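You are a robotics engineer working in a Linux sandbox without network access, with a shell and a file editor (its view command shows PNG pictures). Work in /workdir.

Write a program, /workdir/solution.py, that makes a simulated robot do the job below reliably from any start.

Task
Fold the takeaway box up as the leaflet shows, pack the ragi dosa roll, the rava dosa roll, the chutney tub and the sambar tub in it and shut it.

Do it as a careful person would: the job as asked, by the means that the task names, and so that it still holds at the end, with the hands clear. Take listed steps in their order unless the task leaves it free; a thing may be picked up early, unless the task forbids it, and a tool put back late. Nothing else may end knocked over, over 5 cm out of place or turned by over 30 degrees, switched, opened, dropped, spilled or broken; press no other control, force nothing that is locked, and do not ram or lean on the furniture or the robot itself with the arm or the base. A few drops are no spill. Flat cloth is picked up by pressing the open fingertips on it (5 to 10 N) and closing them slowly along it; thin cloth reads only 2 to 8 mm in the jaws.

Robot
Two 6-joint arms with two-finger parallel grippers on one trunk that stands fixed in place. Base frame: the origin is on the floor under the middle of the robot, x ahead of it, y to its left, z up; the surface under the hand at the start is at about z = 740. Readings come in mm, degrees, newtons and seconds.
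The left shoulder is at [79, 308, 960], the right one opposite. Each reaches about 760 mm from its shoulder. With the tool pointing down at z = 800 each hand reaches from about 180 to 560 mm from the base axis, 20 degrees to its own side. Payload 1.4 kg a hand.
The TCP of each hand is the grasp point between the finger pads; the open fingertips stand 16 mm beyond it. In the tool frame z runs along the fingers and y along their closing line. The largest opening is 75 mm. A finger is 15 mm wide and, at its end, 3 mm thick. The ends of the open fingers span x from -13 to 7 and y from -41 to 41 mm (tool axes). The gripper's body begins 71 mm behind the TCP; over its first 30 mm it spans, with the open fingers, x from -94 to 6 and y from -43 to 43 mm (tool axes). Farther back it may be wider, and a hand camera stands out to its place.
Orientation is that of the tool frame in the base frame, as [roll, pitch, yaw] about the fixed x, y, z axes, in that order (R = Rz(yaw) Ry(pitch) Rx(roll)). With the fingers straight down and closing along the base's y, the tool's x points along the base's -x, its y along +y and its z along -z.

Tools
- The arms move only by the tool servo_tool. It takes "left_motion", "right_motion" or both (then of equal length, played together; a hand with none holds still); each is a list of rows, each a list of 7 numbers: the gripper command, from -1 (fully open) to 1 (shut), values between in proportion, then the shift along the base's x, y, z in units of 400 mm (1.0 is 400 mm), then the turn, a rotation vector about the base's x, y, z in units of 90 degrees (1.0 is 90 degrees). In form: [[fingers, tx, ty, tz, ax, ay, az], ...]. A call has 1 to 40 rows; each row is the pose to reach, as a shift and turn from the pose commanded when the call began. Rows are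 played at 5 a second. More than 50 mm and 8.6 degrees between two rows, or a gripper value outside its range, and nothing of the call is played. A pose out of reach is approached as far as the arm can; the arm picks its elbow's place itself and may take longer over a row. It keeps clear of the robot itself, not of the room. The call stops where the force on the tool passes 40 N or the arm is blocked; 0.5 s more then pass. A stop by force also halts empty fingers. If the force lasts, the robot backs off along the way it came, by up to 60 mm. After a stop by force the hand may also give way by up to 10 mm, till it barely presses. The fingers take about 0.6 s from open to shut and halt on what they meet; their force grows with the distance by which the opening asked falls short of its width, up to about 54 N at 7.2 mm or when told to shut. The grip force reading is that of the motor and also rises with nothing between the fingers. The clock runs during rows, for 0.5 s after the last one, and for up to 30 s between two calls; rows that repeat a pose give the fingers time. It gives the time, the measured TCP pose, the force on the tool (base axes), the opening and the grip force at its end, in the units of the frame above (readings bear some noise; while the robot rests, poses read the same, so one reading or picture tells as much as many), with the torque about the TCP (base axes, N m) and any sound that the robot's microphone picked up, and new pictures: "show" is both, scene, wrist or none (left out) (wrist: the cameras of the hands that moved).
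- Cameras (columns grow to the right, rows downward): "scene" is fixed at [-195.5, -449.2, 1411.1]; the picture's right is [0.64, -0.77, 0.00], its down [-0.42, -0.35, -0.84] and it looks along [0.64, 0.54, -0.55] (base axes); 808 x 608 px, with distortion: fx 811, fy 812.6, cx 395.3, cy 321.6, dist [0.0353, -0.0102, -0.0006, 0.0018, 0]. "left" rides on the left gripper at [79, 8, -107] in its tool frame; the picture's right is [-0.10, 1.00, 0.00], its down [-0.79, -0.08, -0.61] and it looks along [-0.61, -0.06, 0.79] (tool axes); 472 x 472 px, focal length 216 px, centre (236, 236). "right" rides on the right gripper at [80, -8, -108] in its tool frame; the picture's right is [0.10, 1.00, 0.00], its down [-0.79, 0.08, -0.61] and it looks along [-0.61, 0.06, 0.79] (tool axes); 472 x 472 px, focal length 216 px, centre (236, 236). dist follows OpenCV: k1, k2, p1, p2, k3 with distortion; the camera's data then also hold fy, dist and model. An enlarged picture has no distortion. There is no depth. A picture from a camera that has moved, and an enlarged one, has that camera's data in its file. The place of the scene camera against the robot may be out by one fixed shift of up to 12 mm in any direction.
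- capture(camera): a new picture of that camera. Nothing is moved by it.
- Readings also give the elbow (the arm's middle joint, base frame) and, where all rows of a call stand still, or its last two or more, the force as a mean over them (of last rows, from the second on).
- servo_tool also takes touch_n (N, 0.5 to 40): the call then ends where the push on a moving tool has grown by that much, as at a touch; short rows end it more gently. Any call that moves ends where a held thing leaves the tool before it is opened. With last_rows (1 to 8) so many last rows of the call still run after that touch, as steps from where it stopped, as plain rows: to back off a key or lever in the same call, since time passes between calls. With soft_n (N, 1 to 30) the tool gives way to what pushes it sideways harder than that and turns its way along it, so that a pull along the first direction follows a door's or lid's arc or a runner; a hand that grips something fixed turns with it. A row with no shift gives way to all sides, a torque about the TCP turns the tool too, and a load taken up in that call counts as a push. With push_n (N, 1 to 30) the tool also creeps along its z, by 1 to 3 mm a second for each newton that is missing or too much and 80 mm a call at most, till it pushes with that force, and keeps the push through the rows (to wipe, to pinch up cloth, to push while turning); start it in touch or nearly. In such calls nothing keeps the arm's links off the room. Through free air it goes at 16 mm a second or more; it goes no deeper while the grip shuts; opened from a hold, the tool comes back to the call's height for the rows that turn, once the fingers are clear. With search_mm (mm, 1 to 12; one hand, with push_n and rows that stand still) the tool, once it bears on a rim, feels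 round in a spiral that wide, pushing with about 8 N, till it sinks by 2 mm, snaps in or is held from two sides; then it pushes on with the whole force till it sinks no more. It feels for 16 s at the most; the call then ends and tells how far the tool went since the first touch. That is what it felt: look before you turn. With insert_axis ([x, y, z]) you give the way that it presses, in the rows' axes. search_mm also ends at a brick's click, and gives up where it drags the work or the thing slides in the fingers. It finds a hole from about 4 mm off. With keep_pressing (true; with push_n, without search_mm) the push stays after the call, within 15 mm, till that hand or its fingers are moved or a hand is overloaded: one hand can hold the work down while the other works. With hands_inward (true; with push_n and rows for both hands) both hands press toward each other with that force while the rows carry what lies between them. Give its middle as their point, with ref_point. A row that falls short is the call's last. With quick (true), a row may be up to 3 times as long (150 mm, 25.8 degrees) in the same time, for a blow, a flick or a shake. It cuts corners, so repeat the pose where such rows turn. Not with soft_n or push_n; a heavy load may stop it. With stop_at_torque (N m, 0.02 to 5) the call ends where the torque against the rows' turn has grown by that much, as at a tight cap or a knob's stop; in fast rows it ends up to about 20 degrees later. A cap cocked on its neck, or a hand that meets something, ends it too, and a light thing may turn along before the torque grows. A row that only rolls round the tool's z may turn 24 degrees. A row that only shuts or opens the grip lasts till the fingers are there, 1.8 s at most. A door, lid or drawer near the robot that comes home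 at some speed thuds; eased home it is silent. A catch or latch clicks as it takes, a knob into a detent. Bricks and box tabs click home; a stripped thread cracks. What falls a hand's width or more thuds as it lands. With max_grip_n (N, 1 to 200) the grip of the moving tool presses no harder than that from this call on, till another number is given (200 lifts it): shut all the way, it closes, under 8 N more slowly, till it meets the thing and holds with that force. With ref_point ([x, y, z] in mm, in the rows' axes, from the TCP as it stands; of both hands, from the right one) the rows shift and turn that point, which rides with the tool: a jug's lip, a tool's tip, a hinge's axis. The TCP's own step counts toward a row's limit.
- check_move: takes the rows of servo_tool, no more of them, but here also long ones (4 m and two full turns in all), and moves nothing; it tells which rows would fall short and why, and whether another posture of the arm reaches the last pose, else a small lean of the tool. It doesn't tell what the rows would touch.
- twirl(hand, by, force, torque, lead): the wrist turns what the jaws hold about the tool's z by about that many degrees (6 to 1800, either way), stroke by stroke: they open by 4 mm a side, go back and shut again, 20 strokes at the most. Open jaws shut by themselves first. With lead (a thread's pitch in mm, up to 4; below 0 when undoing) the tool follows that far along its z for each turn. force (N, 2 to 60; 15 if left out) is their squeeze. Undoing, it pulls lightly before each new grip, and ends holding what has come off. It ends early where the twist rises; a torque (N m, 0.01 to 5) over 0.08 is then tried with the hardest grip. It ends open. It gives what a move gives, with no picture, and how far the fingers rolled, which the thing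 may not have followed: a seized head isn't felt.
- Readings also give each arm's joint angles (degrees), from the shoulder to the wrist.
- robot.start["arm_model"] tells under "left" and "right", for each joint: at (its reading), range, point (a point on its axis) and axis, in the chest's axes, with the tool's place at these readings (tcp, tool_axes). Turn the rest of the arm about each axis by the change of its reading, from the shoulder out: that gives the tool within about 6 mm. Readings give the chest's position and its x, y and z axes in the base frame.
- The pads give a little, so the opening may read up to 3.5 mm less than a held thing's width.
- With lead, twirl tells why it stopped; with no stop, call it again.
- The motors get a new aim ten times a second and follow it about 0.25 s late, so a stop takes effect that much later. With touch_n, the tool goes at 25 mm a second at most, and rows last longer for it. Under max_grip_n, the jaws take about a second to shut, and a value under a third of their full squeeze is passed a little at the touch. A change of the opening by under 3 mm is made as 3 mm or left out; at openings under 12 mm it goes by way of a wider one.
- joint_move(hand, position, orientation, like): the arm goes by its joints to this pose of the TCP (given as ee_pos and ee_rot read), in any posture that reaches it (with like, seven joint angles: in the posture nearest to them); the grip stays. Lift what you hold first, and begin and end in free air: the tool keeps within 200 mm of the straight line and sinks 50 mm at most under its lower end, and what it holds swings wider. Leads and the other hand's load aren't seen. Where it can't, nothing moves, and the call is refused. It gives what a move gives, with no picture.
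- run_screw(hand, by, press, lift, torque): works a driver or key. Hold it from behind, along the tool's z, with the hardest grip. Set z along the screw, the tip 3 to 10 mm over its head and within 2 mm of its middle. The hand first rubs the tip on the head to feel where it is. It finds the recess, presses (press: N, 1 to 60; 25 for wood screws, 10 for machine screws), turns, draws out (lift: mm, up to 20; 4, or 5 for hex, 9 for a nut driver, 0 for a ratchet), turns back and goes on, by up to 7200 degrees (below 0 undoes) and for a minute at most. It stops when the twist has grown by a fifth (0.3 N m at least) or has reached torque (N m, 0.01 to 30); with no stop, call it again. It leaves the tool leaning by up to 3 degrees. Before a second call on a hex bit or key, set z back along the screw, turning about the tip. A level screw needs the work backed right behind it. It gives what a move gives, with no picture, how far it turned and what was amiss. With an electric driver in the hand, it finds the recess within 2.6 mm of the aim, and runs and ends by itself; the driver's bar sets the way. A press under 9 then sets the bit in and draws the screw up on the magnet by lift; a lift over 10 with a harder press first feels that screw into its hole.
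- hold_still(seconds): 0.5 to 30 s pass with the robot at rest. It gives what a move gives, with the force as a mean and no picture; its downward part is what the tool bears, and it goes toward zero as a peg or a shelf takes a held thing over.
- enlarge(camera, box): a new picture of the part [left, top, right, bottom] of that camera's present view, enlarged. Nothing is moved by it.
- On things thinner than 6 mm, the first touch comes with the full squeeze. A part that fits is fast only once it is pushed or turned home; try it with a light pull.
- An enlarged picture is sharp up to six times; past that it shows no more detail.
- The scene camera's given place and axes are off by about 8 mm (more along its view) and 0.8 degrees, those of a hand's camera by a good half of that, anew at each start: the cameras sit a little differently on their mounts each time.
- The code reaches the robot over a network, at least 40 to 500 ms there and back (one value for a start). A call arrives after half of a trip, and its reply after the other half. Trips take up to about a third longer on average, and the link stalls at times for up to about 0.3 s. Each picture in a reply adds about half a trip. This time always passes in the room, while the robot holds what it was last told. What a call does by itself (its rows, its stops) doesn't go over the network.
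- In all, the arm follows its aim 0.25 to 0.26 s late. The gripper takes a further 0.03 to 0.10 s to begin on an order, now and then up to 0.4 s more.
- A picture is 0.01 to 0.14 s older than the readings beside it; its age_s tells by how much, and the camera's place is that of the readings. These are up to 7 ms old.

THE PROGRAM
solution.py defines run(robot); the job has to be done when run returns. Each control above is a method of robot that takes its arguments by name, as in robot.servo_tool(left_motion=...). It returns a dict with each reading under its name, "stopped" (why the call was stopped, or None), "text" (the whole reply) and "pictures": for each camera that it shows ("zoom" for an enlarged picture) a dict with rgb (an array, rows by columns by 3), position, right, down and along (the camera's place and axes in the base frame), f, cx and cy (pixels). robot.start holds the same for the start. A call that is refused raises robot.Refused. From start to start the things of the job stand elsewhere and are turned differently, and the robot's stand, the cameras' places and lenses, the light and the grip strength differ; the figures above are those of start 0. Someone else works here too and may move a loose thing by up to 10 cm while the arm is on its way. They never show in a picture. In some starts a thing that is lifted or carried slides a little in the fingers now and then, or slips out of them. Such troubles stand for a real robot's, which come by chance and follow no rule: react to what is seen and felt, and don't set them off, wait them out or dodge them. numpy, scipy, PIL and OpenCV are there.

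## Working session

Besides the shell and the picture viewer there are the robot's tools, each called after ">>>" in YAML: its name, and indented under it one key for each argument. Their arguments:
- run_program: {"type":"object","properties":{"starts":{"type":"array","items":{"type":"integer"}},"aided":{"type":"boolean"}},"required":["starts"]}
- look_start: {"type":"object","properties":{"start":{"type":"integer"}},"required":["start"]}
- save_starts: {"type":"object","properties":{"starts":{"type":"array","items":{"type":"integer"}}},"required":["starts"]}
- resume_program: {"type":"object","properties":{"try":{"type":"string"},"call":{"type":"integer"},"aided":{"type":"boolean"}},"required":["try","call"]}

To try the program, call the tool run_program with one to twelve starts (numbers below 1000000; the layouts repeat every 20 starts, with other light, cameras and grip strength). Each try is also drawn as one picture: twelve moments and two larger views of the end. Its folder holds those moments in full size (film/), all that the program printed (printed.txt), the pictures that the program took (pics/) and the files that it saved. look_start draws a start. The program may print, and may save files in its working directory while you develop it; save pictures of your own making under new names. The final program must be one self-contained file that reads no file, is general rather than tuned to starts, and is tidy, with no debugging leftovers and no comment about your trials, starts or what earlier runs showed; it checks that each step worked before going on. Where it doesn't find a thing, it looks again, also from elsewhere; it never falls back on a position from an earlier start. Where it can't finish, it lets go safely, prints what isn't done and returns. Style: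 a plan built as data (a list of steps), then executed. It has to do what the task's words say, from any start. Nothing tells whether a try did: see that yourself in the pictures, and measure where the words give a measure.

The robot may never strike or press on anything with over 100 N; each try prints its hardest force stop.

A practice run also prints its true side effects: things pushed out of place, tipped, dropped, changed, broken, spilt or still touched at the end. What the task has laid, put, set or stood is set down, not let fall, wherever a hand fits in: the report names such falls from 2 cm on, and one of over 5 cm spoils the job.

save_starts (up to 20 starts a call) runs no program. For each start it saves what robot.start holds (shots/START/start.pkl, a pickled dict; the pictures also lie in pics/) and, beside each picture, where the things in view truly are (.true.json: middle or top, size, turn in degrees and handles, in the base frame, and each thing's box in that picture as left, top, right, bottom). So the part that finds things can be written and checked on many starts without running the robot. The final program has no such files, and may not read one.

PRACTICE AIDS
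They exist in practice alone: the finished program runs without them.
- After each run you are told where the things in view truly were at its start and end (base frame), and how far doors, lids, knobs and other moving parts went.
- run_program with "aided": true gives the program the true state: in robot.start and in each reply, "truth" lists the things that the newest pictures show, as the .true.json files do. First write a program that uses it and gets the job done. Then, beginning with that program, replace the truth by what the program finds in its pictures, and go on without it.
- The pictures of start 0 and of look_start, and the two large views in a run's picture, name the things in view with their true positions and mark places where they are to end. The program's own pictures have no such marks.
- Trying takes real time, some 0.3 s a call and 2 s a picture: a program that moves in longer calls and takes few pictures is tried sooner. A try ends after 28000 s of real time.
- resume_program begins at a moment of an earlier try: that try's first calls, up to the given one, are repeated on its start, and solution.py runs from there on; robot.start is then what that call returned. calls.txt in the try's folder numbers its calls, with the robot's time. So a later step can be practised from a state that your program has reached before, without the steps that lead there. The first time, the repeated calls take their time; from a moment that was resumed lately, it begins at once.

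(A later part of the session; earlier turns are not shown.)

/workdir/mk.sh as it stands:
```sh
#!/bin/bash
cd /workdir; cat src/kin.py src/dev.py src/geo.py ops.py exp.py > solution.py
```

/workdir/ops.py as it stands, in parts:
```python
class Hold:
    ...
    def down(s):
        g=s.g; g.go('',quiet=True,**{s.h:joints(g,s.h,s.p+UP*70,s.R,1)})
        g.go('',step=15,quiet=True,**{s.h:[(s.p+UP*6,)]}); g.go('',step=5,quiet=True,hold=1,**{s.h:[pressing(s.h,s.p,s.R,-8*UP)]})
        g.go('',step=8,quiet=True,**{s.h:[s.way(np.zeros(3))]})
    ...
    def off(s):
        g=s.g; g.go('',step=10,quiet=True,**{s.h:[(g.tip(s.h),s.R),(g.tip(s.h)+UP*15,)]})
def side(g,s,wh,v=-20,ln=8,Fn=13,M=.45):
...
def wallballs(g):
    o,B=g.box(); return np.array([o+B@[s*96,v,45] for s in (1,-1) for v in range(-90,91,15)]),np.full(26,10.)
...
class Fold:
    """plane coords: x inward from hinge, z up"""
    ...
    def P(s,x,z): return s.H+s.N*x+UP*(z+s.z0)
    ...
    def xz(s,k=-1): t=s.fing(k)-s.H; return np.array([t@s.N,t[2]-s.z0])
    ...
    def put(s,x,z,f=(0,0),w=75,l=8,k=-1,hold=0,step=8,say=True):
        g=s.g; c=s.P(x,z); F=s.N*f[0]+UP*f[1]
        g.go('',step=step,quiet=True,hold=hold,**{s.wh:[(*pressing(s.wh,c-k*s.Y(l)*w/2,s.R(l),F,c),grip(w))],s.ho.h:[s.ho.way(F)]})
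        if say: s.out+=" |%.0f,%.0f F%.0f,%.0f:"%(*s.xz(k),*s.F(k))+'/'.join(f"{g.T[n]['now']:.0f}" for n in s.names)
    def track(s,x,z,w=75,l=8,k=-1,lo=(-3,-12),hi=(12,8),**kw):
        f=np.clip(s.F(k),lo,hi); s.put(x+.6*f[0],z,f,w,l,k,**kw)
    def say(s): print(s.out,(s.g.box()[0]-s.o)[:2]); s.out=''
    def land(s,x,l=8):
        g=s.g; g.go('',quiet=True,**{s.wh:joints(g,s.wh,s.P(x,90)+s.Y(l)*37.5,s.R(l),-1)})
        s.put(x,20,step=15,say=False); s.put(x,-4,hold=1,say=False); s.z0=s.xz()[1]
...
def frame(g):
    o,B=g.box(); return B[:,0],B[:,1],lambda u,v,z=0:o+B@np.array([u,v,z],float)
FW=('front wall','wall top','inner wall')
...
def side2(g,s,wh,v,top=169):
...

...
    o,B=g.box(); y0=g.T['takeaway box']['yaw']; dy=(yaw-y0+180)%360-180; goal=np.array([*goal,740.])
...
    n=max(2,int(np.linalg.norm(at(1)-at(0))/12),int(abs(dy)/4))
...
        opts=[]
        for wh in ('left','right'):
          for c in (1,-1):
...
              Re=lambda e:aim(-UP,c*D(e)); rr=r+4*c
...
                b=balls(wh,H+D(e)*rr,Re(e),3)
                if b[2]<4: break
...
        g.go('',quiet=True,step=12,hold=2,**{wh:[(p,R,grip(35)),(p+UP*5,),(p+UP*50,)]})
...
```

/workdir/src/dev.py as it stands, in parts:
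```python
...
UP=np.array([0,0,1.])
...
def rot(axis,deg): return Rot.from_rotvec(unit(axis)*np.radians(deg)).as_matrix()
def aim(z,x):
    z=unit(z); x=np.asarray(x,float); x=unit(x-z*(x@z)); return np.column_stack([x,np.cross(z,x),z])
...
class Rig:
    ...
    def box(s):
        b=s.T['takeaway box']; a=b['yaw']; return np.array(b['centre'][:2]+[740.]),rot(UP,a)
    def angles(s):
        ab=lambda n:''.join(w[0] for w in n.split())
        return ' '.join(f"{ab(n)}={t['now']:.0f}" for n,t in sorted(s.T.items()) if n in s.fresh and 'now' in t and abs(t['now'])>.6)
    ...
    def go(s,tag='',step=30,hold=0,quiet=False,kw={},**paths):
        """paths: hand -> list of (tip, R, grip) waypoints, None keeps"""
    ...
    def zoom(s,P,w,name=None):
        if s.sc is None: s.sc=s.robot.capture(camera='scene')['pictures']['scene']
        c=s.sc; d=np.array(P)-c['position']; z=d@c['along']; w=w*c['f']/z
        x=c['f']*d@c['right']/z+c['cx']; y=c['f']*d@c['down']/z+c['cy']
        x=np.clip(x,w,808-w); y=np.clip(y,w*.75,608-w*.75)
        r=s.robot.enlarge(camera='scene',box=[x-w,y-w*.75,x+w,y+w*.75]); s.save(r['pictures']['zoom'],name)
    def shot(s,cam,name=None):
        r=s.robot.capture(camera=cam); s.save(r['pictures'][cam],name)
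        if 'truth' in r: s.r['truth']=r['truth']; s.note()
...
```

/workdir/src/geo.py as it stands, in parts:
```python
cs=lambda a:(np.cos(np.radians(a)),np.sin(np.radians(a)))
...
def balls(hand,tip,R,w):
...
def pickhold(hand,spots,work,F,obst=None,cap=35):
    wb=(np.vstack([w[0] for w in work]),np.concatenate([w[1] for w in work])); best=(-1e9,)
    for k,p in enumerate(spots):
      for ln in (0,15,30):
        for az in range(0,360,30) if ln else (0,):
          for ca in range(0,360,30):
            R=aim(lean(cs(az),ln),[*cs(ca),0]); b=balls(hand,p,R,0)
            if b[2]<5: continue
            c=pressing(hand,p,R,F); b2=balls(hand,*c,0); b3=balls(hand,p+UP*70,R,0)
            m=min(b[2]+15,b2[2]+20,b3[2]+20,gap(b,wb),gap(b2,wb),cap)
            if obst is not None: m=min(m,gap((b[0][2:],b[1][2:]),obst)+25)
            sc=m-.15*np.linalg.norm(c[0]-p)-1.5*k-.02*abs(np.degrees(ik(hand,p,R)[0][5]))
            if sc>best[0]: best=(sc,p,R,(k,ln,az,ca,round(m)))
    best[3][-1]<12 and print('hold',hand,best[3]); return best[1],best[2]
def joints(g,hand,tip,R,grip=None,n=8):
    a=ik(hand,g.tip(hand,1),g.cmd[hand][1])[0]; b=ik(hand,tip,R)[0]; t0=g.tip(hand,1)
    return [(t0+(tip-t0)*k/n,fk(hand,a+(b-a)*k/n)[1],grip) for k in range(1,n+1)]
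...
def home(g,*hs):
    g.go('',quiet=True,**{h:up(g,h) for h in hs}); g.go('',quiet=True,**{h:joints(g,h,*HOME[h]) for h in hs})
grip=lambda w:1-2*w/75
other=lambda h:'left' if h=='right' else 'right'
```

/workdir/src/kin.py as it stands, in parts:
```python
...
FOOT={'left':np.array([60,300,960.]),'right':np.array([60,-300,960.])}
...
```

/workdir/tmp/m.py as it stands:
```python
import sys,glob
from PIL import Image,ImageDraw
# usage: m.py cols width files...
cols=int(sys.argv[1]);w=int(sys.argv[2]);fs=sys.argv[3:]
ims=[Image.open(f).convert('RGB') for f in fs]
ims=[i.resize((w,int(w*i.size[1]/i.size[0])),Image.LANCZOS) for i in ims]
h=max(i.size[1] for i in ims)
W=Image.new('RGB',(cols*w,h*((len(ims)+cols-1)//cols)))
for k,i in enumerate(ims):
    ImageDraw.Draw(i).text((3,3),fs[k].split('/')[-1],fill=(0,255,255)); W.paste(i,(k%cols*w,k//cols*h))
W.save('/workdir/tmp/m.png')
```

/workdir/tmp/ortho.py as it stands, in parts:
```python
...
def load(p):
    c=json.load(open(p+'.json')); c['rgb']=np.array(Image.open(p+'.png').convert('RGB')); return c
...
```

>>> run_program:
  starts: [5]
  aided: true

```text
start 5: the program ran to its end; ended at 199 s after 105 calls; force stops 0; side effects: none; picture: runs/031_start5/film.png
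truly, at the start (base frame, mm): takeaway box middle [407.0, 28.0, 741.0], turned 161.0 degrees; ragi dosa roll middle [550.0, -489.0, 756.0], turned -71.0 degrees; takeaway box inside top [406.0, 26.0, 743.0], turned 161.0 degrees; rava dosa roll middle [568.0, -547.0, 756.0], turned -74.0 degrees; chutney tub middle [325.0, 354.0, 754.0], turned 168.0 degrees; sambar tub middle [636.0, 238.0, 754.0], turned 30.0 degrees; takeaway box lid middle [328.0, -200.0, 741.0], turned to 0.0 degrees (shut 90.0, open 0.0); takeaway box lid flap middle [290.0, -308.0, 741.0], turned to 0.0 degrees (shut 90.0, open 0.0); takeaway box left lid wing middle [428.0, -239.0, 741.0], turned to 0.0 degrees (shut 90.0, open 0.0); takeaway box right lid wing middle [224.0, -168.0, 741.0], turned to 0.0 degrees (shut 90.0, open 0.0); takeaway box back wall middle [366.0, -89.0, 741.0], turned to -0.0 degrees (shut 90.0, open 0.0); takeaway box left back ear middle [478.0, -127.0, 742.0], turned to 0.0 degrees (shut 90.0, open 0.0); takeaway box right back ear middle [255.0, -50.0, 742.0], turned to 0.0 degrees (shut 90.0, open 0.0); takeaway box right front ear middle [335.0, 182.0, 741.0], turned to 0.0 degrees (shut 90.0, open 0.0); takeaway box left side middle [518.0, -11.0, 741.0], turned to -0.0 degrees (shut 90.0, open 0.0); takeaway box right side middle [295.0, 66.0, 741.0], turned to -0.0 degrees (shut 90.0, open 0.0)
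truly, at the end (base frame, mm): takeaway box middle [370.0, 35.0, 741.0], turned 160.0 degrees; ragi dosa roll middle [550.0, -489.0, 756.0], turned -71.0 degrees; takeaway box inside top [369.0, 33.0, 743.0], turned 160.0 degrees; rava dosa roll middle [568.0, -547.0, 756.0], turned -74.0 degrees; chutney tub middle [325.0, 354.0, 754.0], turned 168.0 degrees; sambar tub middle [636.0, 238.0, 754.0], turned 30.0 degrees; takeaway box right front ear middle [302.0, 182.0, 766.0], turned to -40.7 degrees (shut 90.0, open 0.0); takeaway box lid flap middle [250.0, -299.0, 742.0], turned to 0.0 degrees (shut 90.0, open 0.0); takeaway box inner wall middle [432.0, 207.0, 742.0], turned to -0.0 degrees (shut 90.0, open 0.0); takeaway box left lid wing middle [389.0, -232.0, 742.0], turned to 0.0 degrees (shut 90.0, open 0.0); takeaway box wall top middle [422.0, 179.0, 742.0], turned to -0.0 degrees (shut 90.0, open 0.0); takeaway box lid middle [289.0, -192.0, 742.0], turned to -0.0 degrees (shut 90.0, open 0.0); takeaway box front wall middle [412.0, 151.0, 742.0], turned to 0.1 degrees (shut 90.0, open 0.0); takeaway box right lid wing middle [186.0, -159.0, 742.0], turned to 0.0 degrees (shut 90.0, open 0.0); takeaway box right side middle [281.0, 67.0, 768.0], turned to 83.9 degrees (shut 90.0, open 0.0); takeaway box left back ear middle [435.0, -112.0, 767.0], turned to -37.5 degrees (shut 90.0, open 0.0)
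truly, parts that move: takeaway box lid turns from 90 (shut) to 0 (open) degrees: 0 at the start, -0.2 to 0 on the way, -0 at the end; takeaway box lid flap turns from 90 (shut) to 0 (open) degrees: 0 at the start, 0 to 0 on the way, 0 at the end; takeaway box left lid wing turns from 90 (shut) to 0 (open) degrees: 0 at the start, 0 to 0 on the way, 0 at the end; takeaway box right lid wing turns from 90 (shut) to 0 (open) degrees: 0 at the start, 0 to 0 on the way, 0 at the end; takeaway box back wall turns from 90 (shut) to 0 (open) degrees: -0 at the start, -0 to 0.2 on the way, 0 at the end; takeaway box left back ear turns from 90 (shut) to 0 (open) degrees: 0 at the start, -77.1 to 0.2 on the way, -37.5 at the end; takeaway box right back ear turns from 90 (shut) to 0 (open) degrees: 0 at the start, -78.9 to 0.1 on the way, -40.7 at the end; takeaway box right front ear turns from 90 (shut) to 0 (open) degrees: 0 at the start, -78.9 to 0 on the way, -40.7 at the end
drag [ 0.1  1.6 -4.1] [12.  9.  0.] 14.0 [-7.2 -2.7 -9.6]
dragged [391.  19.] 159.0
margin 23
hold right (1, 30, 120, 210, 35)
 |-58,1 F4,-5:0 |-49,2 F6,-6:0 |-46,2 F13,-8:0 |-45,6 F13,-3:5 |-44,14 F13,-4:13 |-42,21 F13,-3:22 |-38,30 F13,-4:32 [0. 0.]
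 |-47,4 F5,-5:11 |-44,5 F13,-8:12 |-41,14 F14,-5:22 |-35,26 F14,-4:36 |-10,37 F11,-10:72 |9,40 F7,-4:99 |21,44 F3,-1:115 |17,41 F2,-3:112 |20,35 F3,-6:119 [0. 0.]
 |28,31 F5,-5:132 |32,27 F7,-12:140 |35,21 F9,-23:148 |37,11 F8,-27:162 |37,11 F8,-27:162 [0. 0.]
rest rfe=-41 [-1.  0.]
margin 0
hold left (1, 30, 330, 60, 35)
  !!  115  right(row 15: joint 4 at its end (1 is at the shoulder); short by
 |-49,-2 F1,0:0 |-46,-1 F7,-2:0 |-42,-1 F12,-2:0 |-43,1 F14,5:0 |-43,6 F14,6:6 |-40,15 F14,6:16 |-37,25 F14,4:27 [0. 0.]
 |-44,2 F2,-0:12 |-41,-0 F12,2:8 |-38,9 F14,3:19 |-32,22 F14,3:34 |3,35 F6,2:82 |4,37 F2,5:84 |6,46 F1,1:89 |10,42 F2,-1:95 |23,38 F2,-3:114 [-1.  0.]
 |36,32 F2,-1:134 |39,30 F3,-5:137 |42,25 F3,-12:143 |46,18 F4,-19:150 |49,12 F3,-18:161 [-1.  0.]
  !!  162  right(row 2: joint 4 at its end (1 is at the shoulder); short by 
  !!  166  right(row 2: joint 4 at its end (1 is at the shoulder); short by 
rest lbe=-38 rfe=-41 rs=84 [-1.  0.]
drag [-19.7  -5.1   1.6] [-4.  4.  0.] -18.0 [  0.    4.2 -20.1]
dragged [370.  35.] 160.0
lbe=-38 rfe=-41 rs=84
lbe=-38 rfe=-41 rs=84
```

```bash
cd /workdir
python3 - <<'E'
s=open('/workdir/ops.py').read()
s+='''
def shift(g,h,s,goal,yaw,v=0,a=85):
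    o,B=g.box(); y0=g.T['takeaway box']['yaw']; dy=(yaw-y0+180)%360-180; goal=np.array([*goal,740.])
    at=lambda k:o+(goal-o)*k+rot(UP,y0+dy*k)@[s*(91.6+30*cs(a)[0]),v,30]
    R0=max((aim(-UP,c*B[:,1]) for c in (1,-1)),key=lambda R:min(balls(h,at(k)+UP*z,rot(UP,dy*k)@R,30)[2] for k in (0,1) for z in (0,40)))
    g.go('',quiet=True,**{h:joints(g,h,at(0)+UP*50,R0,grip(40))+[(at(0),)]}); g.go('',quiet=True,hold=3,**{h:[(at(0),R0,1)]})
    n=max(2,int(np.linalg.norm(at(1)-at(0))/12),int(abs(dy)/4))
    g.go('',quiet=True,step=12,hold=1,**{h:[(at(k/n)+UP*1,rot(UP,dy*k/n)@R0) for k in range(1,n+1)]})
    g.go('',quiet=True,step=15,hold=1,**{h:[(None,None,grip(30)),(at(1)+UP*3,),(at(1)+UP*50,)]}); home(g,h); print('shifted',g.box()[0][:2],g.T['takeaway box']['yaw'],g.angles())
def ear2(g,s,t,e0,z=27,r=40,goal=150,a=85):
    U,V,W=frame(g); o=W(0,0); sd='right' if s>0 else 'left'; name=sd+(' back' if t>0 else ' front')+' ear'
    H=W(s*(91.6+z*cs(a)[0]),t*93.2,z); N=-s*U; E=t*V; D=lambda e:E*cs(e)[0]+N*cs(e)[1]
    while e0<70:
        opts=[]
        for wh in ('left','right'):
          for c in (1,-1):
            for es in (e0,e0+12):
              Re=lambda e:aim(-UP,c*D(e)); rr=r+4*c
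              m=min(balls(wh,H+D(e0)*rr+UP*h,Re(es),40)[2] for h in (0,40)); ways=[]
              if m<3: continue
              for e in [*range(es,goal,10),goal]:
                b=balls(wh,H+D(e)*rr,Re(e),3)
                if b[2]<4: break
                ways.append((H+D(e)*rr,Re(e),1)); m=min(m,b[2]+10); top=e
              if ways: opts.append((min(m,20)+min(top,140)*.5+10*(np.sign((FOOT[wh]-o)@V)==t)-(es-e0)*.2,m,wh,c,ways,top,H+D(e0)*rr,es))
        _,m,wh,c,ways,top,p0,es=max(opts,key=lambda x:x[0]); hh=other(wh); out=f'{name} {wh} {c} m{m:.0f} {e0}..{top}'
        R0=ways[0][1]; work=[balls(wh,p,R,3) for p,R,_ in ways[::2]]+[balls(wh,p0,R0,40)]
        ho=Hold(g,hh,*pickhold(hh,[W(a*s,b*t,2) for a,b in ((0,-20),(-25,-20),(0,-50),(-30,-50),(-45,-60),(-40,30),(-40,70))],work,-12*UP,wallballs(g)),12); ho.down()
        g.go('',quiet=True,**{wh:joints(g,wh,p0+UP*45,R0,grip(40))+[(p0,R0)]})
        g.go('',quiet=True,hold=3,**{wh:[ways[0]]}); out+=f" w{g.r[wh+'_width']:.0f}"
        for i in range(0,len(ways),7):
            g.go('',quiet=True,step=12,**{wh:ways[i:i+7]}); out+=f" {g.T[name]['now']:.0f}"
        e0=int(.59*(top-12)); k=max(0,(e0-es)//10)
        g.go('',quiet=True,**{wh:ways[:k:-1] or ways[-1:]}); p,R,_=ways[min(k+1,len(ways)-1)]
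        g.go('',quiet=True,step=12,hold=2,**{wh:[(p,R,grip(35)),(p+UP*5,),(p+UP*50,)]})
        ho.off(); home(g,wh,hh); print(out,'rest',g.angles(),(g.box()[0]-o)[:2])
'''
s=s.replace("print('hold',hand,best[3]); ","")
open('/workdir/ops.py','w').write(s)
s=open('/workdir/src/geo.py').read().replace("print('hold',hand,best[3]); ","best[3][-1]<12 and print('hold',hand,best[3]); ")
open('/workdir/src/geo.py','w').write(s)
E
cat > exp.py <<'E'
def run(robot):
    g=Rig(robot); home(g,'left','right')
    shift(g,'left',1,(385,30),178,v=-20)
    for s,t in ((1,-1),(-1,-1),(1,1),(-1,1)): ear2(g,s,t,-40)
    g.zoom(g.box()[0],200)
E
./mk.sh; tail -4 runs/031_start5/calls.txt
```

```text
102 196.6 s servo_tool
103 196.9 s capture
104 197.7 s capture
105 198.3 s capture
```

>>> resume_program:
  try: "031_start5"
  call: 102
  aided: true

```text
start 5: the program ran to its end; ended at 456 s after 94 calls; force stops 1, the hardest at 44 N; side effects: none; picture: runs/032_start5/film.png
truly, at the start (base frame, mm): takeaway box middle [407.0, 28.0, 741.0], turned 161.0 degrees; ragi dosa roll middle [550.0, -489.0, 756.0], turned -71.0 degrees; takeaway box inside top [406.0, 26.0, 743.0], turned 161.0 degrees; rava dosa roll middle [568.0, -547.0, 756.0], turned -74.0 degrees; chutney tub middle [325.0, 354.0, 754.0], turned 168.0 degrees; sambar tub middle [636.0, 238.0, 754.0], turned 30.0 degrees; takeaway box lid middle [328.0, -200.0, 741.0], turned to 0.0 degrees (shut 90.0, open 0.0); takeaway box lid flap middle [290.0, -308.0, 741.0], turned to 0.0 degrees (shut 90.0, open 0.0); takeaway box left lid wing middle [428.0, -239.0, 741.0], turned to 0.0 degrees (shut 90.0, open 0.0); takeaway box right lid wing middle [224.0, -168.0, 741.0], turned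 to 0.0 degrees (shut 90.0, open 0.0); takeaway box back wall middle [366.0, -89.0, 741.0], turned to -0.0 degrees (shut 90.0, open 0.0); takeaway box left back ear middle [478.0, -127.0, 742.0], turned to 0.0 degrees (shut 90.0, open 0.0); takeaway box right back ear middle [255.0, -50.0, 742.0], turned to 0.0 degrees (shut 90.0, open 0.0); takeaway box right front ear middle [335.0, 182.0, 741.0], turned to 0.0 degrees (shut 90.0, open 0.0); takeaway box left side middle [518.0, -11.0, 741.0], turned to -0.0 degrees (shut 90.0, open 0.0); takeaway box right side middle [295.0, 66.0, 741.0], turned to -0.0 degrees (shut 90.0, open 0.0)
truly, at the end (base frame, mm): takeaway box middle [401.0, 27.0, 742.0], turned 178.0 degrees; ragi dosa roll middle [550.0, -489.0, 756.0], turned -71.0 degrees; takeaway box inside top [401.0, 25.0, 743.0], turned 178.0 degrees; rava dosa roll middle [568.0, -547.0, 756.0], turned -74.0 degrees; chutney tub middle [325.0, 354.0, 754.0], turned 168.0 degrees; sambar tub middle [636.0, 238.0, 754.0], turned 30.0 degrees; takeaway box lid flap middle [390.0, -328.0, 742.0], turned to 0.0 degrees (shut 90.0, open 0.0); takeaway box right lid wing middle [286.0, -215.0, 742.0], turned to 0.0 degrees (shut 90.0, open 0.0); takeaway box lid middle [394.0, -214.0, 741.0], turned to 0.1 degrees (shut 90.0, open 0.0); takeaway box inner wall middle [406.0, 209.0, 743.0], turned to -0.0 degrees (shut 90.0, open 0.0); takeaway box wall top middle [405.0, 180.0, 742.0], turned to 0.2 degrees (shut 90.0, open 0.0); takeaway box right front ear middle [341.0, 128.0, 768.0], turned to 77.9 degrees (shut 90.0, open 0.0); takeaway box front wall middle [404.0, 150.0, 742.0], turned to 0.7 degrees (shut 90.0, open 0.0); takeaway box left lid wing middle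 [501.0, -221.0, 742.0], turned to 0.0 degrees (shut 90.0, open 0.0); takeaway box left front ear middle [469.0, 131.0, 769.0], turned to 64.3 degrees (shut 90.0, open 0.0); takeaway box back wall middle [397.0, -96.0, 742.0], turned to -0.1 degrees (shut 90.0, open 0.0)
truly, parts that move: takeaway box lid turns from 90 (shut) to 0 (open) degrees: 0 at the start, -1.1 to 0.2 on the way, 0.1 at the end; takeaway box lid flap turns from 90 (shut) to 0 (open) degrees: 0 at the start, 0 to 0 on the way, 0 at the end; takeaway box left lid wing turns from 90 (shut) to 0 (open) degrees: 0 at the start, 0 to 0 on the way, 0 at the end; takeaway box right lid wing turns from 90 (shut) to 0 (open) degrees: 0 at the start, 0 to 0.1 on the way, 0 at the end; takeaway box back wall turns from 90 (shut) to 0 (open) degrees: -0 at the start, -2 to 0.2 on the way, -0.1 at the end; takeaway box left back ear turns from 90 (shut) to 0 (open) degrees: 0 at the start, -77.1 to 135.9 on the way, 72.5 at the end; takeaway box right back ear turns from 90 (shut) to 0 (open) degrees: 0 at the start, -78.9 to 150.8 on the way, 79.2 at the end; takeaway box right front ear turns from 90 (shut) to 0 (open) degrees: 0 at the start, -78.9 to 148.6 on the way, 77.9 at the end
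shifted [386.  30.] 177.0 lfe=-37 rbe=-41 rfe=-41
right front ear left 1 m24 -40..50 w2 20 50 rest lfe=-37 rbe=-41 rfe=10 [0. 0.]
right front ear left -1 m57 22..150 w2 81 149 rest lfe=-37 rbe=-41 rfe=78 [0. 0.]
left front ear left 1 m41 -40..150 w2 31 101 147 rest lfe=78 rbe=-41 rfe=78 [0. 1.]
right back ear right 1 m18 -40..72 w2 33 72 rest lfe=78 rbe=32 rfe=78 [-1. -1.]
right back ear right -1 m48 35..150 w2 96 151 rest lfe=69 rfe=78 [ 2. -2.]
  !!  419 stopped in row 6 (left hand): the force on the tool passed its limit at 44 N (th
left back ear right 1 m40 -40..150 w3 19 89 136 rest fw=1 lfe=64 rfe=78 [13. -2.]
```

```bash
cd /workdir
python3 - <<'E'
s=open('/workdir/ops.py').read()
s+='''
def front2(g,wh):
    U,V,W=frame(g); f=Fold(g,wh,W(0,-96.5),V,FW+('right front ear',),[W(a,b,2) for a,b in ((0,20),(0,35),(0,50))],extra=((0,40,35,75,0),(-120,0,8,75,0)),obst=wallballs(g))
    f.land(-121); f.put(-111,0,(3,-1.5),say=False); f.put(f.xz()[0],0,(5,-2.5),say=False); f.put(f.xz()[0],0,(8,-3),say=False)
    for dx,z in ((0,5),(2,14),(4,26),(7,37),(9,46),(10,58),(11,68)): f.put(f.xz()[0]+dx,z,(8-z/35,0))
    f.say(); x,z=f.xz(); f.put(x-8,z,say=False); f.put(-124,30,say=False); f.put(-130,8,w=0,l=35,step=15,say=False); f.put(-106,4,w=0,l=35)
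    for x,z,F in ((-96,14,6),(-80,14,7),(-60,7,8),(-52,10,9),(-47,22,9)): f.put(x,z,(F,0),0,35)
    for x,z in ((-36,32),(-22,40),(-10,43),(-3,44)): f.track(x,z,0,35,hi=(10,4))
    f.say(); g.zoom(f.P(0,40),110); g.shot('right')
    for x,z,w in ((1,60,0),(9,78,0),(20,80,10),(29,74,36),(35,66,42),(37,58,42)): f.put(x+4,z,(7,-(80-z)/4 if z>70 or w else 0),w,35,1)
    f.say(); g.zoom(f.P(0,40),110); g.shot('right')
    for xi,zi,zo in ((35,52,36),(33,44,34),(28,37,32),(20,31,30),(12,29,29),(7,29,29),(2,29,29)):
        w=np.hypot(xi+1.5,zi-zo); l=np.degrees(np.arctan2(zi-zo,xi+1.5))
        f.put(2,zo,(9,-5 if w>25 else 0),w,l,hold=1); f.out+=f" w{g.r[wh+'_width']:.0f}"
    f.say(); g.zoom(f.P(0,40),110); g.shot('right')
    f.put(-1.5,29,w=9,l=0); f.put(-26,29,w=65,l=0); f.say(); g.shot('right')
'''
open('/workdir/ops.py','w').write(s)
E
cat > exp.py <<'E'
def run(robot):
    g=Rig(robot); front2(g,'left')
E
./mk.sh; tail -2 runs/032_start5/calls.txt
```

```text
195 455.5 s capture
196 456.1 s enlarge
```

>>> resume_program:
  try: "032_start5"
  call: 194
  aided: true

```text
start 5: the program ran to its end; ended at 536 s after 53 calls; force stops 2, the hardest at 44 N; side effects: dosa box is still touched; dosa box inner is still touched; picture: runs/033_start5/film.png
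truly, at the start (base frame, mm): takeaway box middle [407.0, 28.0, 741.0], turned 161.0 degrees; ragi dosa roll middle [550.0, -489.0, 756.0], turned -71.0 degrees; takeaway box inside top [406.0, 26.0, 743.0], turned 161.0 degrees; rava dosa roll middle [568.0, -547.0, 756.0], turned -74.0 degrees; chutney tub middle [325.0, 354.0, 754.0], turned 168.0 degrees; sambar tub middle [636.0, 238.0, 754.0], turned 30.0 degrees; takeaway box lid middle [328.0, -200.0, 741.0], turned to 0.0 degrees (shut 90.0, open 0.0); takeaway box lid flap middle [290.0, -308.0, 741.0], turned to 0.0 degrees (shut 90.0, open 0.0); takeaway box left lid wing middle [428.0, -239.0, 741.0], turned to 0.0 degrees (shut 90.0, open 0.0); takeaway box right lid wing middle [224.0, -168.0, 741.0], turned to 0.0 degrees (shut 90.0, open 0.0); takeaway box back wall middle [366.0, -89.0, 741.0], turned to -0.0 degrees (shut 90.0, open 0.0); takeaway box left back ear middle [478.0, -127.0, 742.0], turned to 0.0 degrees (shut 90.0, open 0.0); takeaway box right back ear middle [255.0, -50.0, 742.0], turned to 0.0 degrees (shut 90.0, open 0.0); takeaway box right front ear middle [335.0, 182.0, 741.0], turned to 0.0 degrees (shut 90.0, open 0.0); takeaway box left side middle [518.0, -11.0, 741.0], turned to -0.0 degrees (shut 90.0, open 0.0); takeaway box right side middle [295.0, 66.0, 741.0], turned to -0.0 degrees (shut 90.0, open 0.0)
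truly, at the end (base frame, mm): takeaway box middle [400.0, 6.0, 741.0], turned 177.0 degrees; ragi dosa roll middle [550.0, -489.0, 756.0], turned -71.0 degrees; takeaway box inside top [400.0, 4.0, 743.0], turned 177.0 degrees; rava dosa roll middle [568.0, -547.0, 756.0], turned -74.0 degrees; chutney tub middle [325.0, 354.0, 754.0], turned 168.0 degrees; sambar tub middle [636.0, 238.0, 754.0], turned 30.0 degrees; takeaway box wall top middle [405.0, 103.0, 798.0], turned to 29.6 degrees (shut 90.0, open 0.0); takeaway box front wall middle [405.0, 103.0, 768.0], turned to 88.0 degrees (shut 90.0, open 0.0); takeaway box inner wall middle [404.0, 85.0, 780.0], turned to 113.0 degrees (shut 90.0, open 0.0); takeaway box right front ear middle [342.0, 103.0, 769.0], turned to 89.4 degrees (shut 90.0, open 0.0); takeaway box left front ear middle [469.0, 96.0, 769.0], turned to 89.4 degrees (shut 90.0, open 0.0); takeaway box right side middle [307.0, 11.0, 768.0], turned to 87.3 degrees (shut 90.0, open 0.0); takeaway box right back ear middle [330.0, -89.0, 769.0], turned to 78.5 degrees (shut 90.0, open 0.0); takeaway box back wall middle [393.0, -117.0, 741.0], turned to 0.2 degrees (shut 90.0, open 0.0); takeaway box left side middle [493.0, 1.0, 768.0], turned to 87.3 degrees (shut 90.0, open 0.0); takeaway box left back ear middle [459.0, -100.0, 769.0], turned to 71.7 degrees (shut 90.0, open 0.0)
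truly, parts that move: takeaway box lid turns from 90 (shut) to 0 (open) degrees: 0 at the start, -1.1 to 0.2 on the way, -0.1 at the end; takeaway box lid flap turns from 90 (shut) to 0 (open) degrees: 0 at the start, 0 to 0 on the way, 0 at the end; takeaway box left lid wing turns from 90 (shut) to 0 (open) degrees: 0 at the start, 0 to 0 on the way, 0 at the end; takeaway box right lid wing turns from 90 (shut) to 0 (open) degrees: 0 at the start, 0 to 0.1 on the way, 0 at the end; takeaway box back wall turns from 90 (shut) to 0 (open) degrees: -0 at the start, -2 to 0.2 on the way, 0.2 at the end; takeaway box left back ear turns from 90 (shut) to 0 (open) degrees: 0 at the start, -46.7 to 135.9 on the way, 71.7 at the end; takeaway box right back ear turns from 90 (shut) to 0 (open) degrees: 0 at the start, -40.7 to 150.8 on the way, 78.5 at the end; takeaway box right front ear turns from 90 (shut) to 0 (open) degrees: 0 at the start, -40.7 to 148.6 on the way, 89.4 at the end
margin 87
 |-105,6 F8,-2:3/1/0/78 |-104,14 F8,-1:4/3/3/78 |-101,27 F8,-1:8/7/7/78 |-97,39 F8,-4:10/12/11/78 |-91,48 F8,-3:12/15/14/78 |-84,60 F7,-3:18/18/14/78 |-74,71 F7,-4:23/24/14/78 [0. 0.]
  !!  500 stopped in row 2 (right hand): the force on the tool passed its limit at 40 N (t
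 |-107,5 F2,-2:5/6/-0/78 |-102,13 F10,-3:4/12/4/78 |-99,9 F18,-7:-0/14/6/78 |-92,-0 F26,-13:-0/9/2/78 |-88,0 F28,-12:-0/9/2/78 |-90,1 F0,0:5/8/1/78 |-48,25 F5,1:8/32/21/78 |-12,41 F-1,5:50/15/6/82 |-10,42 F-2,5:52/15/6/82 |-7,44 F0,2:56/15/6/83 [ -1. -22.]
 |17,62 F-3,6:82/15/6/88 |26,82 F-4,5:85/18/7/89 |38,86 F-3,3:91/19/8/92 |50,86 F-4,-1:91/28/14/93 |57,79 F-3,-4:92/32/21/104 |57,72 F-0,-8:92/32/31/104 [ -1. -21.]
 |26,44 F-0,-4:92/32/50/104 w39 |26,45 F3,-12:92/29/63/102 w36 |27,45 F4,-18:91/19/83/97 w31 |26,43 F3,-16:91/20/105/92 w23 |26,43 F2,-18:90/23/111/90 w19 |25,43 F2,-17:90/27/115/90 w16 |25,43 F2,-17:90/32/119/90 w13 [ -1. -21.]
 |20,42 F-6,-16:90/41/124/90 |-15,29 F-4,-1:88/30/113/89 [ -1. -21.]
```

```bash
cd /workdir && python3 - <<'E'
s=open('/workdir/ops.py').read()
a=s.index("    for x,z,F in ((-96,14,6)"); b=s.index("    f.say(); g.zoom(f.P(0,40),110); g.shot('right')\n    for xi")
s=s[:a]+'''    for x,z in ((-101,14),(-96,27),(-88,40),(-76,48),(-60,45),(-43,39),(-26,41),(-12,44),(-4,48)): f.track(x,z,0,35,lo=(4,-2),hi=(9,3))
    f.say(); g.shot('right')
    for x,z,w,F in ((-1,62,0,(7,1)),(6,74,20,(8,1)),(15,76,44,(8,0)),(24,73,44,(7,-2)),(32,66,44,(6.5,-4)),(37,58,44,(6,-6))): f.put(x+4,z,F,w,35,1)
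'''+s[b:]
open('/workdir/ops.py','w').write(s)
E
./mk.sh
```

```text
(no output)
```

>>> resume_program:
  try: "032_start5"
  call: 194
  aided: true

```text
start 5: the program ran to its end; ended at 534 s after 52 calls; force stops 0; side effects: dosa box is still touched; dosa box inner is still touched; picture: runs/034_start5/film.png
truly, at the start (base frame, mm): takeaway box middle [407.0, 28.0, 741.0], turned 161.0 degrees; ragi dosa roll middle [550.0, -489.0, 756.0], turned -71.0 degrees; takeaway box inside top [406.0, 26.0, 743.0], turned 161.0 degrees; rava dosa roll middle [568.0, -547.0, 756.0], turned -74.0 degrees; chutney tub middle [325.0, 354.0, 754.0], turned 168.0 degrees; sambar tub middle [636.0, 238.0, 754.0], turned 30.0 degrees; takeaway box lid middle [328.0, -200.0, 741.0], turned to 0.0 degrees (shut 90.0, open 0.0); takeaway box lid flap middle [290.0, -308.0, 741.0], turned to 0.0 degrees (shut 90.0, open 0.0); takeaway box left lid wing middle [428.0, -239.0, 741.0], turned to 0.0 degrees (shut 90.0, open 0.0); takeaway box right lid wing middle [224.0, -168.0, 741.0], turned to 0.0 degrees (shut 90.0, open 0.0); takeaway box back wall middle [366.0, -89.0, 741.0], turned to -0.0 degrees (shut 90.0, open 0.0); takeaway box left back ear middle [478.0, -127.0, 742.0], turned to 0.0 degrees (shut 90.0, open 0.0); takeaway box right back ear middle [255.0, -50.0, 742.0], turned to 0.0 degrees (shut 90.0, open 0.0); takeaway box right front ear middle [335.0, 182.0, 741.0], turned to 0.0 degrees (shut 90.0, open 0.0); takeaway box left side middle [518.0, -11.0, 741.0], turned to -0.0 degrees (shut 90.0, open 0.0); takeaway box right side middle [295.0, 66.0, 741.0], turned to -0.0 degrees (shut 90.0, open 0.0)
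truly, at the end (base frame, mm): takeaway box middle [401.0, 27.0, 741.0], turned 178.0 degrees; ragi dosa roll middle [550.0, -489.0, 756.0], turned -71.0 degrees; takeaway box inside top [401.0, 26.0, 743.0], turned 178.0 degrees; rava dosa roll middle [568.0, -547.0, 756.0], turned -74.0 degrees; chutney tub middle [325.0, 354.0, 754.0], turned 168.0 degrees; sambar tub middle [636.0, 238.0, 754.0], turned 30.0 degrees; takeaway box wall top middle [404.0, 127.0, 797.0], turned to 39.8 degrees (shut 90.0, open 0.0); takeaway box inner wall middle [403.0, 104.0, 784.0], turned to 92.6 degrees (shut 90.0, open 0.0); takeaway box front wall middle [404.0, 126.0, 768.0], turned to 85.0 degrees (shut 90.0, open 0.0); takeaway box right front ear middle [340.0, 123.0, 769.0], turned to 89.1 degrees (shut 90.0, open 0.0); takeaway box left front ear middle [467.0, 119.0, 769.0], turned to 89.1 degrees (shut 90.0, open 0.0); takeaway box right back ear middle [334.0, -69.0, 769.0], turned to 79.1 degrees (shut 90.0, open 0.0); takeaway box back wall middle [397.0, -96.0, 741.0], turned to 0.2 degrees (shut 90.0, open 0.0); takeaway box left back ear middle [462.0, -76.0, 769.0], turned to 72.4 degrees (shut 90.0, open 0.0); takeaway box right side middle [308.0, 30.0, 768.0], turned to 87.9 degrees (shut 90.0, open 0.0); takeaway box left side middle [493.0, 25.0, 768.0], turned to 87.5 degrees (shut 90.0, open 0.0)
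truly, parts that move: takeaway box lid turns from 90 (shut) to 0 (open) degrees: 0 at the start, -0.1 to 0.1 on the way, -0.1 at the end; takeaway box lid flap turns from 90 (shut) to 0 (open) degrees: 0 at the start, 0 to 0 on the way, 0 at the end; takeaway box left lid wing turns from 90 (shut) to 0 (open) degrees: 0 at the start, 0 to 0 on the way, 0 at the end; takeaway box right lid wing turns from 90 (shut) to 0 (open) degrees: 0 at the start, 0 to 0 on the way, 0 at the end; takeaway box back wall turns from 90 (shut) to 0 (open) degrees: -0 at the start, -0.1 to 0.2 on the way, 0.2 at the end; takeaway box left back ear turns from 90 (shut) to 0 (open) degrees: 0 at the start, 0 to 72.5 on the way, 72.4 at the end; takeaway box right back ear turns from 90 (shut) to 0 (open) degrees: 0 at the start, 0 to 79.2 on the way, 79.1 at the end; takeaway box right front ear turns from 90 (shut) to 0 (open) degrees: 0 at the start, 0 to 125 on the way, 89.1 at the end
margin 87
 |-105,6 F8,-1:3/1/1/78 |-104,16 F8,-3:5/4/4/78 |-101,27 F8,-1:8/8/7/78 |-96,38 F8,-2:11/11/10/78 |-90,48 F8,-4:14/15/14/78 |-81,61 F7,-4:18/23/14/78 |-69,70 F6,-3:20/35/14/78 [0. 0.]
 |-106,5 F1,-1:4/13/-0/78 |-101,14 F6,-2:4/18/3/78 |-94,26 F6,-1:4/26/7/78 |-82,42 F5,-2:14/29/8/78 |-72,49 F4,-2:18/33/11/78 |-60,45 F6,-3:24/34/10/78 |-41,41 F9,-6:43/26/4/80 |-14,45 F6,-2:73/16/1/86 |-6,45 F4,-2:81/16/1/88 |-2,46 F4,-0:87/16/1/89 [0. 1.]
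 |9,67 F5,-1:92/21/1/104 |19,81 F4,0:92/27/6/106 |29,86 F5,-3:92/31/8/105 |35,80 F5,-4:93/39/11/110 |41,73 F7,-8:93/48/12/120 |42,67 F13,-15:94/52/15/125 [0. 1.]
 |7,44 F11,-15:93/55/25/120 w40 |8,46 F11,-22:93/50/37/118 w37 |8,48 F10,-27:93/42/51/117 w35 |9,49 F8,-27:92/33/64/115 w27 |8,49 F6,-28:92/27/72/114 w26 |6,48 F6,-27:92/18/84/112 w24 |6,49 F6,-28:92/14/91/111 w22 [0. 0.]
 |2,47 F-1,-27:91/3/107/106 |-24,32 F-1,-4:85/40/93/89 [0. 0.]
```

```bash
cd /workdir
python3 - <<'E'
s=open('/workdir/ops.py').read()
a=s.index("    for x,z,w,F in ((-1,62,0"); b=s.index("    f.put(-1.5,29,w=9,l=0); f.put(-26")
s=s[:a]+'''    for x,z,w,l in ((-1,62,0,35),(6,74,20,35),(14,75,48,35),(22,72,48,35),(29,65,48,33),(32,56,48,30),(33,46,47,28),(30,36,42,23)): f.track(x,z,w,l,1,lo=(2,-10),hi=(7,2))
    f.say(); g.zoom(f.P(0,40),110); g.shot('right')
    for xi,zi,zo in ((29,34,22),(23,27,22),(16,22.5,22),(8,22,22),(2,22,22)):
        w=np.hypot(xi+1.5,zi-zo); l=np.degrees(np.arctan2(zi-zo,xi+1.5))
        f.put(3,zo,(9,-3 if w>25 else 0),w,l,hold=1); f.out+=f" w{g.r[wh+'_width']:.0f}"
    f.say(); g.zoom(f.P(0,40),110); g.shot('right')
'''+s[b:].replace('29,w','22,w')
open('/workdir/ops.py','w').write(s)
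E
./mk.sh
```

```text
(no output)
```

>>> resume_program:
  try: "032_start5"
  call: 194
  aided: true

```text
start 5: the program ran to its end; ended at 539 s after 52 calls; force stops 7, the hardest at 47 N; side effects: dosa box is still touched; dosa box inner is still touched; picture: runs/035_start5/film.png
truly, at the start (base frame, mm): takeaway box middle [407.0, 28.0, 741.0], turned 161.0 degrees; ragi dosa roll middle [550.0, -489.0, 756.0], turned -71.0 degrees; takeaway box inside top [406.0, 26.0, 743.0], turned 161.0 degrees; rava dosa roll middle [568.0, -547.0, 756.0], turned -74.0 degrees; chutney tub middle [325.0, 354.0, 754.0], turned 168.0 degrees; sambar tub middle [636.0, 238.0, 754.0], turned 30.0 degrees; takeaway box lid middle [328.0, -200.0, 741.0], turned to 0.0 degrees (shut 90.0, open 0.0); takeaway box lid flap middle [290.0, -308.0, 741.0], turned to 0.0 degrees (shut 90.0, open 0.0); takeaway box left lid wing middle [428.0, -239.0, 741.0], turned to 0.0 degrees (shut 90.0, open 0.0); takeaway box right lid wing middle [224.0, -168.0, 741.0], turned to 0.0 degrees (shut 90.0, open 0.0); takeaway box back wall middle [366.0, -89.0, 741.0], turned to -0.0 degrees (shut 90.0, open 0.0); takeaway box left back ear middle [478.0, -127.0, 742.0], turned to 0.0 degrees (shut 90.0, open 0.0); takeaway box right back ear middle [255.0, -50.0, 742.0], turned to 0.0 degrees (shut 90.0, open 0.0); takeaway box right front ear middle [335.0, 182.0, 741.0], turned to 0.0 degrees (shut 90.0, open 0.0); takeaway box left side middle [518.0, -11.0, 741.0], turned to -0.0 degrees (shut 90.0, open 0.0); takeaway box right side middle [295.0, 66.0, 741.0], turned to -0.0 degrees (shut 90.0, open 0.0)
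truly, at the end (base frame, mm): takeaway box middle [368.0, 4.0, 741.0], turned -177.0 degrees; ragi dosa roll middle [550.0, -489.0, 756.0], turned -71.0 degrees; takeaway box inside top [368.0, 3.0, 743.0], turned -177.0 degrees; rava dosa roll middle [568.0, -547.0, 756.0], turned -74.0 degrees; chutney tub middle [325.0, 354.0, 754.0], turned 168.0 degrees; sambar tub middle [636.0, 238.0, 754.0], turned 30.0 degrees; takeaway box wall top middle [363.0, 98.0, 794.0], turned to 90.9 degrees (shut 90.0, open 0.0); takeaway box front wall middle [363.0, 101.0, 768.0], turned to 89.3 degrees (shut 90.0, open 0.0); takeaway box inner wall middle [364.0, 70.0, 786.0], turned to 17.7 degrees (shut 90.0, open 0.0); takeaway box left side middle [459.0, 9.0, 768.0], turned to 91.5 degrees (shut 90.0, open 0.0); takeaway box right front ear middle [301.0, 94.0, 768.0], turned to 89.6 degrees (shut 90.0, open 0.0); takeaway box left front ear middle [425.0, 96.0, 767.0], turned to 99.4 degrees (shut 90.0, open 0.0); takeaway box left back ear middle [436.0, -94.0, 767.0], turned to 72.2 degrees (shut 90.0, open 0.0); takeaway box right side middle [277.0, -1.0, 768.0], turned to 90.2 degrees (shut 90.0, open 0.0); takeaway box back wall middle [375.0, -119.0, 741.0], turned to 0.1 degrees (shut 90.0, open 0.0); takeaway box right back ear middle [311.0, -98.0, 768.0], turned to 78.9 degrees (shut 90.0, open 0.0)
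truly, parts that move: takeaway box lid turns from 90 (shut) to 0 (open) degrees: 0 at the start, -0.1 to 0.1 on the way, -0.1 at the end; takeaway box lid flap turns from 90 (shut) to 0 (open) degrees: 0 at the start, 0 to 0 on the way, 0 at the end; takeaway box left lid wing turns from 90 (shut) to 0 (open) degrees: 0 at the start, 0 to 0 on the way, 0 at the end; takeaway box right lid wing turns from 90 (shut) to 0 (open) degrees: 0 at the start, 0 to 0 on the way, 0 at the end; takeaway box back wall turns from 90 (shut) to 0 (open) degrees: -0 at the start, -0.1 to 0.2 on the way, 0.1 at the end; takeaway box left back ear turns from 90 (shut) to 0 (open) degrees: 0 at the start, 0 to 72.5 on the way, 72.2 at the end; takeaway box right back ear turns from 90 (shut) to 0 (open) degrees: 0 at the start, 0 to 79.2 on the way, 78.9 at the end; takeaway box right front ear turns from 90 (shut) to 0 (open) degrees: 0 at the start, 0 to 134.3 on the way, 89.6 at the end
margin 87
 |-105,6 F8,-2:2/1/0/78 |-105,14 F8,-0:4/3/3/78 |-102,27 F8,-1:8/7/6/78 |-98,38 F8,-1:10/11/10/78 |-92,48 F8,-4:13/14/13/78 |-85,59 F7,-2:18/17/14/78 |-76,70 F7,-4:25/19/14/79 [0. 0.]
 |-108,5 F2,-3:5/4/-0/78 |-105,10 F7,-2:7/5/0/78 |-100,24 F12,-4:7/13/8/78 |-74,45 F5,-2:26/16/10/78 |-70,50 F4,-3:29/17/10/78 |-62,45 F8,-5:22/31/14/78 |-34,43 F7,-4:51/17/3/82 |-18,43 F6,-2:67/12/2/85 |-7,45 F6,-3:81/12/2/88 |1,48 F4,-1:90/12/2/90 [0. 1.]
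  !!  518 stopped in row 1 (left hand): the force on the tool passed its limit at 41 N (th
 |3,64 F5,-2:90/12/2/91 |9,72 F4,-1:92/19/4/101 |17,78 F6,-3:92/24/7/106 |25,74 F8,-6:94/33/11/125 |33,66 F8,-8:95/51/12/134 |35,63 F13,-17:96/53/14/133 |36,59 F19,-27:96/55/16/130 |39,62 F0,0:94/58/13/118 [-5. -6.]
  !!  522 stopped in row 5 (left hand): the force on the tool passed its limit at 44 N (th
  !!  524 stopped in row 5 (left hand): the force on the tool passed its limit at 44 N (th
  !!  526 stopped in row 6 (left hand): the force on the tool passed its limit at 46 N (th
  !!  528 stopped in row 7 (left hand): the force on the tool passed its limit at 47 N (th
  !!  531 stopped in row 8 (left hand): the force on the tool passed its limit at 44 N (th
 |16,47 F0,0:94/61/12/116 w33 |22,52 F0,0:94/62/11/115 w25 |28,56 F0,0:94/66/8/122 w17 |33,58 F0,0:93/65/7/114 w10 |39,60 F0,0:92/64/9/104 w4 [-28. -21.]
  !!  535 stopped in row 9 (left hand): the force on the tool passed its limit at 44 N (th
 |18,55 F0,0:70/96/8/88 |-20,40 F-5,-18:89/92/15/90 [-33. -23.]
```

```bash
cd /workdir && cat > tmp/ang.py <<'E'
import pickle,sys
L=pickle.load(open(sys.argv[1]+'/log.pkl','rb'))
for tag,cmd,r in L[int(sys.argv[2]):int(sys.argv[3])]:
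    ab=lambda n:''.join(w[0] for w in n.replace('takeaway box ','').split())
    print(round(r['t']),' '.join(f"{ab(t['name'])}={t['now']:.0f}" for t in sorted(r['truth'],key=lambda t:t['name']) if 'now' in t and abs(t['now'])>.6),[round(x) for x in r['left_wrist_force']],[round(x) for x in r['right_wrist_force']])
E
python3 tmp/ang.py runs/035_start5 26 42; ls runs/035_start5; python3 tmp/m.py 3 520 runs/035_start5/v0[1-6]*.png
```

```text
502 fw=51 iw=3 lbe=72 lfe=77 ls=77 rbe=79 rfe=82 rs=83 wt=17 [0, 4, 2] [0, -8, 23]
503 fw=67 iw=2 lbe=72 lfe=83 ls=76 rbe=79 rfe=85 rs=82 wt=12 [1, 4, 0] [-1, -6, 25]
504 fw=81 iw=2 lbe=72 lfe=87 ls=76 rbe=79 rfe=88 rs=82 wt=12 [6, 3, -2] [1, -6, 24]
506 fw=90 iw=2 lbe=72 lfe=91 ls=76 rbe=79 rfe=90 rs=82 wt=12 [5, 4, -3] [0, -5, 25]
508 fw=90 iw=2 lbe=72 lfe=92 ls=76 rbe=79 rfe=91 rs=82 wt=12 [6, 3, -2] [0, -5, 25]
509 fw=92 iw=4 lbe=72 lfe=96 ls=76 rbe=79 rfe=101 rs=82 wt=19 [0, 2, -1] [0, -5, 24]
511 fw=92 iw=7 lbe=72 lfe=99 ls=76 rbe=79 rfe=106 rs=82 wt=24 [0, 3, 2] [0, -4, 24]
512 fw=94 iw=11 lbe=72 lfe=107 ls=76 rbe=79 rfe=125 rs=81 wt=33 [-1, 6, 3] [1, -6, 26]
514 fw=95 iw=12 lbe=72 lfe=114 ls=77 rbe=79 rfe=134 rs=81 wt=51 [-2, 7, 8] [2, -6, 24]
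515 fw=96 iw=14 lbe=72 lfe=116 ls=77 rbe=79 rfe=133 rs=80 wt=53 [2, 14, 16] [-1, -7, 23]
517 fw=96 iw=16 lbe=72 lfe=118 ls=78 rbe=79 rfe=130 rs=79 wt=55 [2, 20, 29] [0, -7, 23]
518 fw=94 iw=13 lbe=72 lfe=118 ls=79 rbe=79 rfe=118 rs=79 wt=58 [0, 3, 10] [0, -2, 4]
522 fw=94 iw=12 lbe=72 lfe=117 ls=80 rbe=79 rfe=116 rs=80 wt=61 [-4, 4, 10] [0, -2, 4]
524 fw=94 iw=11 lbe=72 lfe=114 ls=80 rbe=79 rfe=115 rs=80 wt=62 [-1, 4, 12] [0, -1, 2]
526 fw=94 iw=8 lbe=72 lfe=122 ls=80 rbe=79 rfe=122 rs=80 wt=66 [3, 2, 13] [2, 0, 2]
528 fw=93 iw=7 lbe=72 lfe=114 ls=81 rbe=79 rfe=114 rs=81 wt=65 [-1, 3, 13] [1, -1, 3]
calls.txt
film
film.png
log.pkl
pics
printed.txt
solution.py
v01_.png
v02_.png
v03_.png
v04_.png
v05_.png
v06_.png
```

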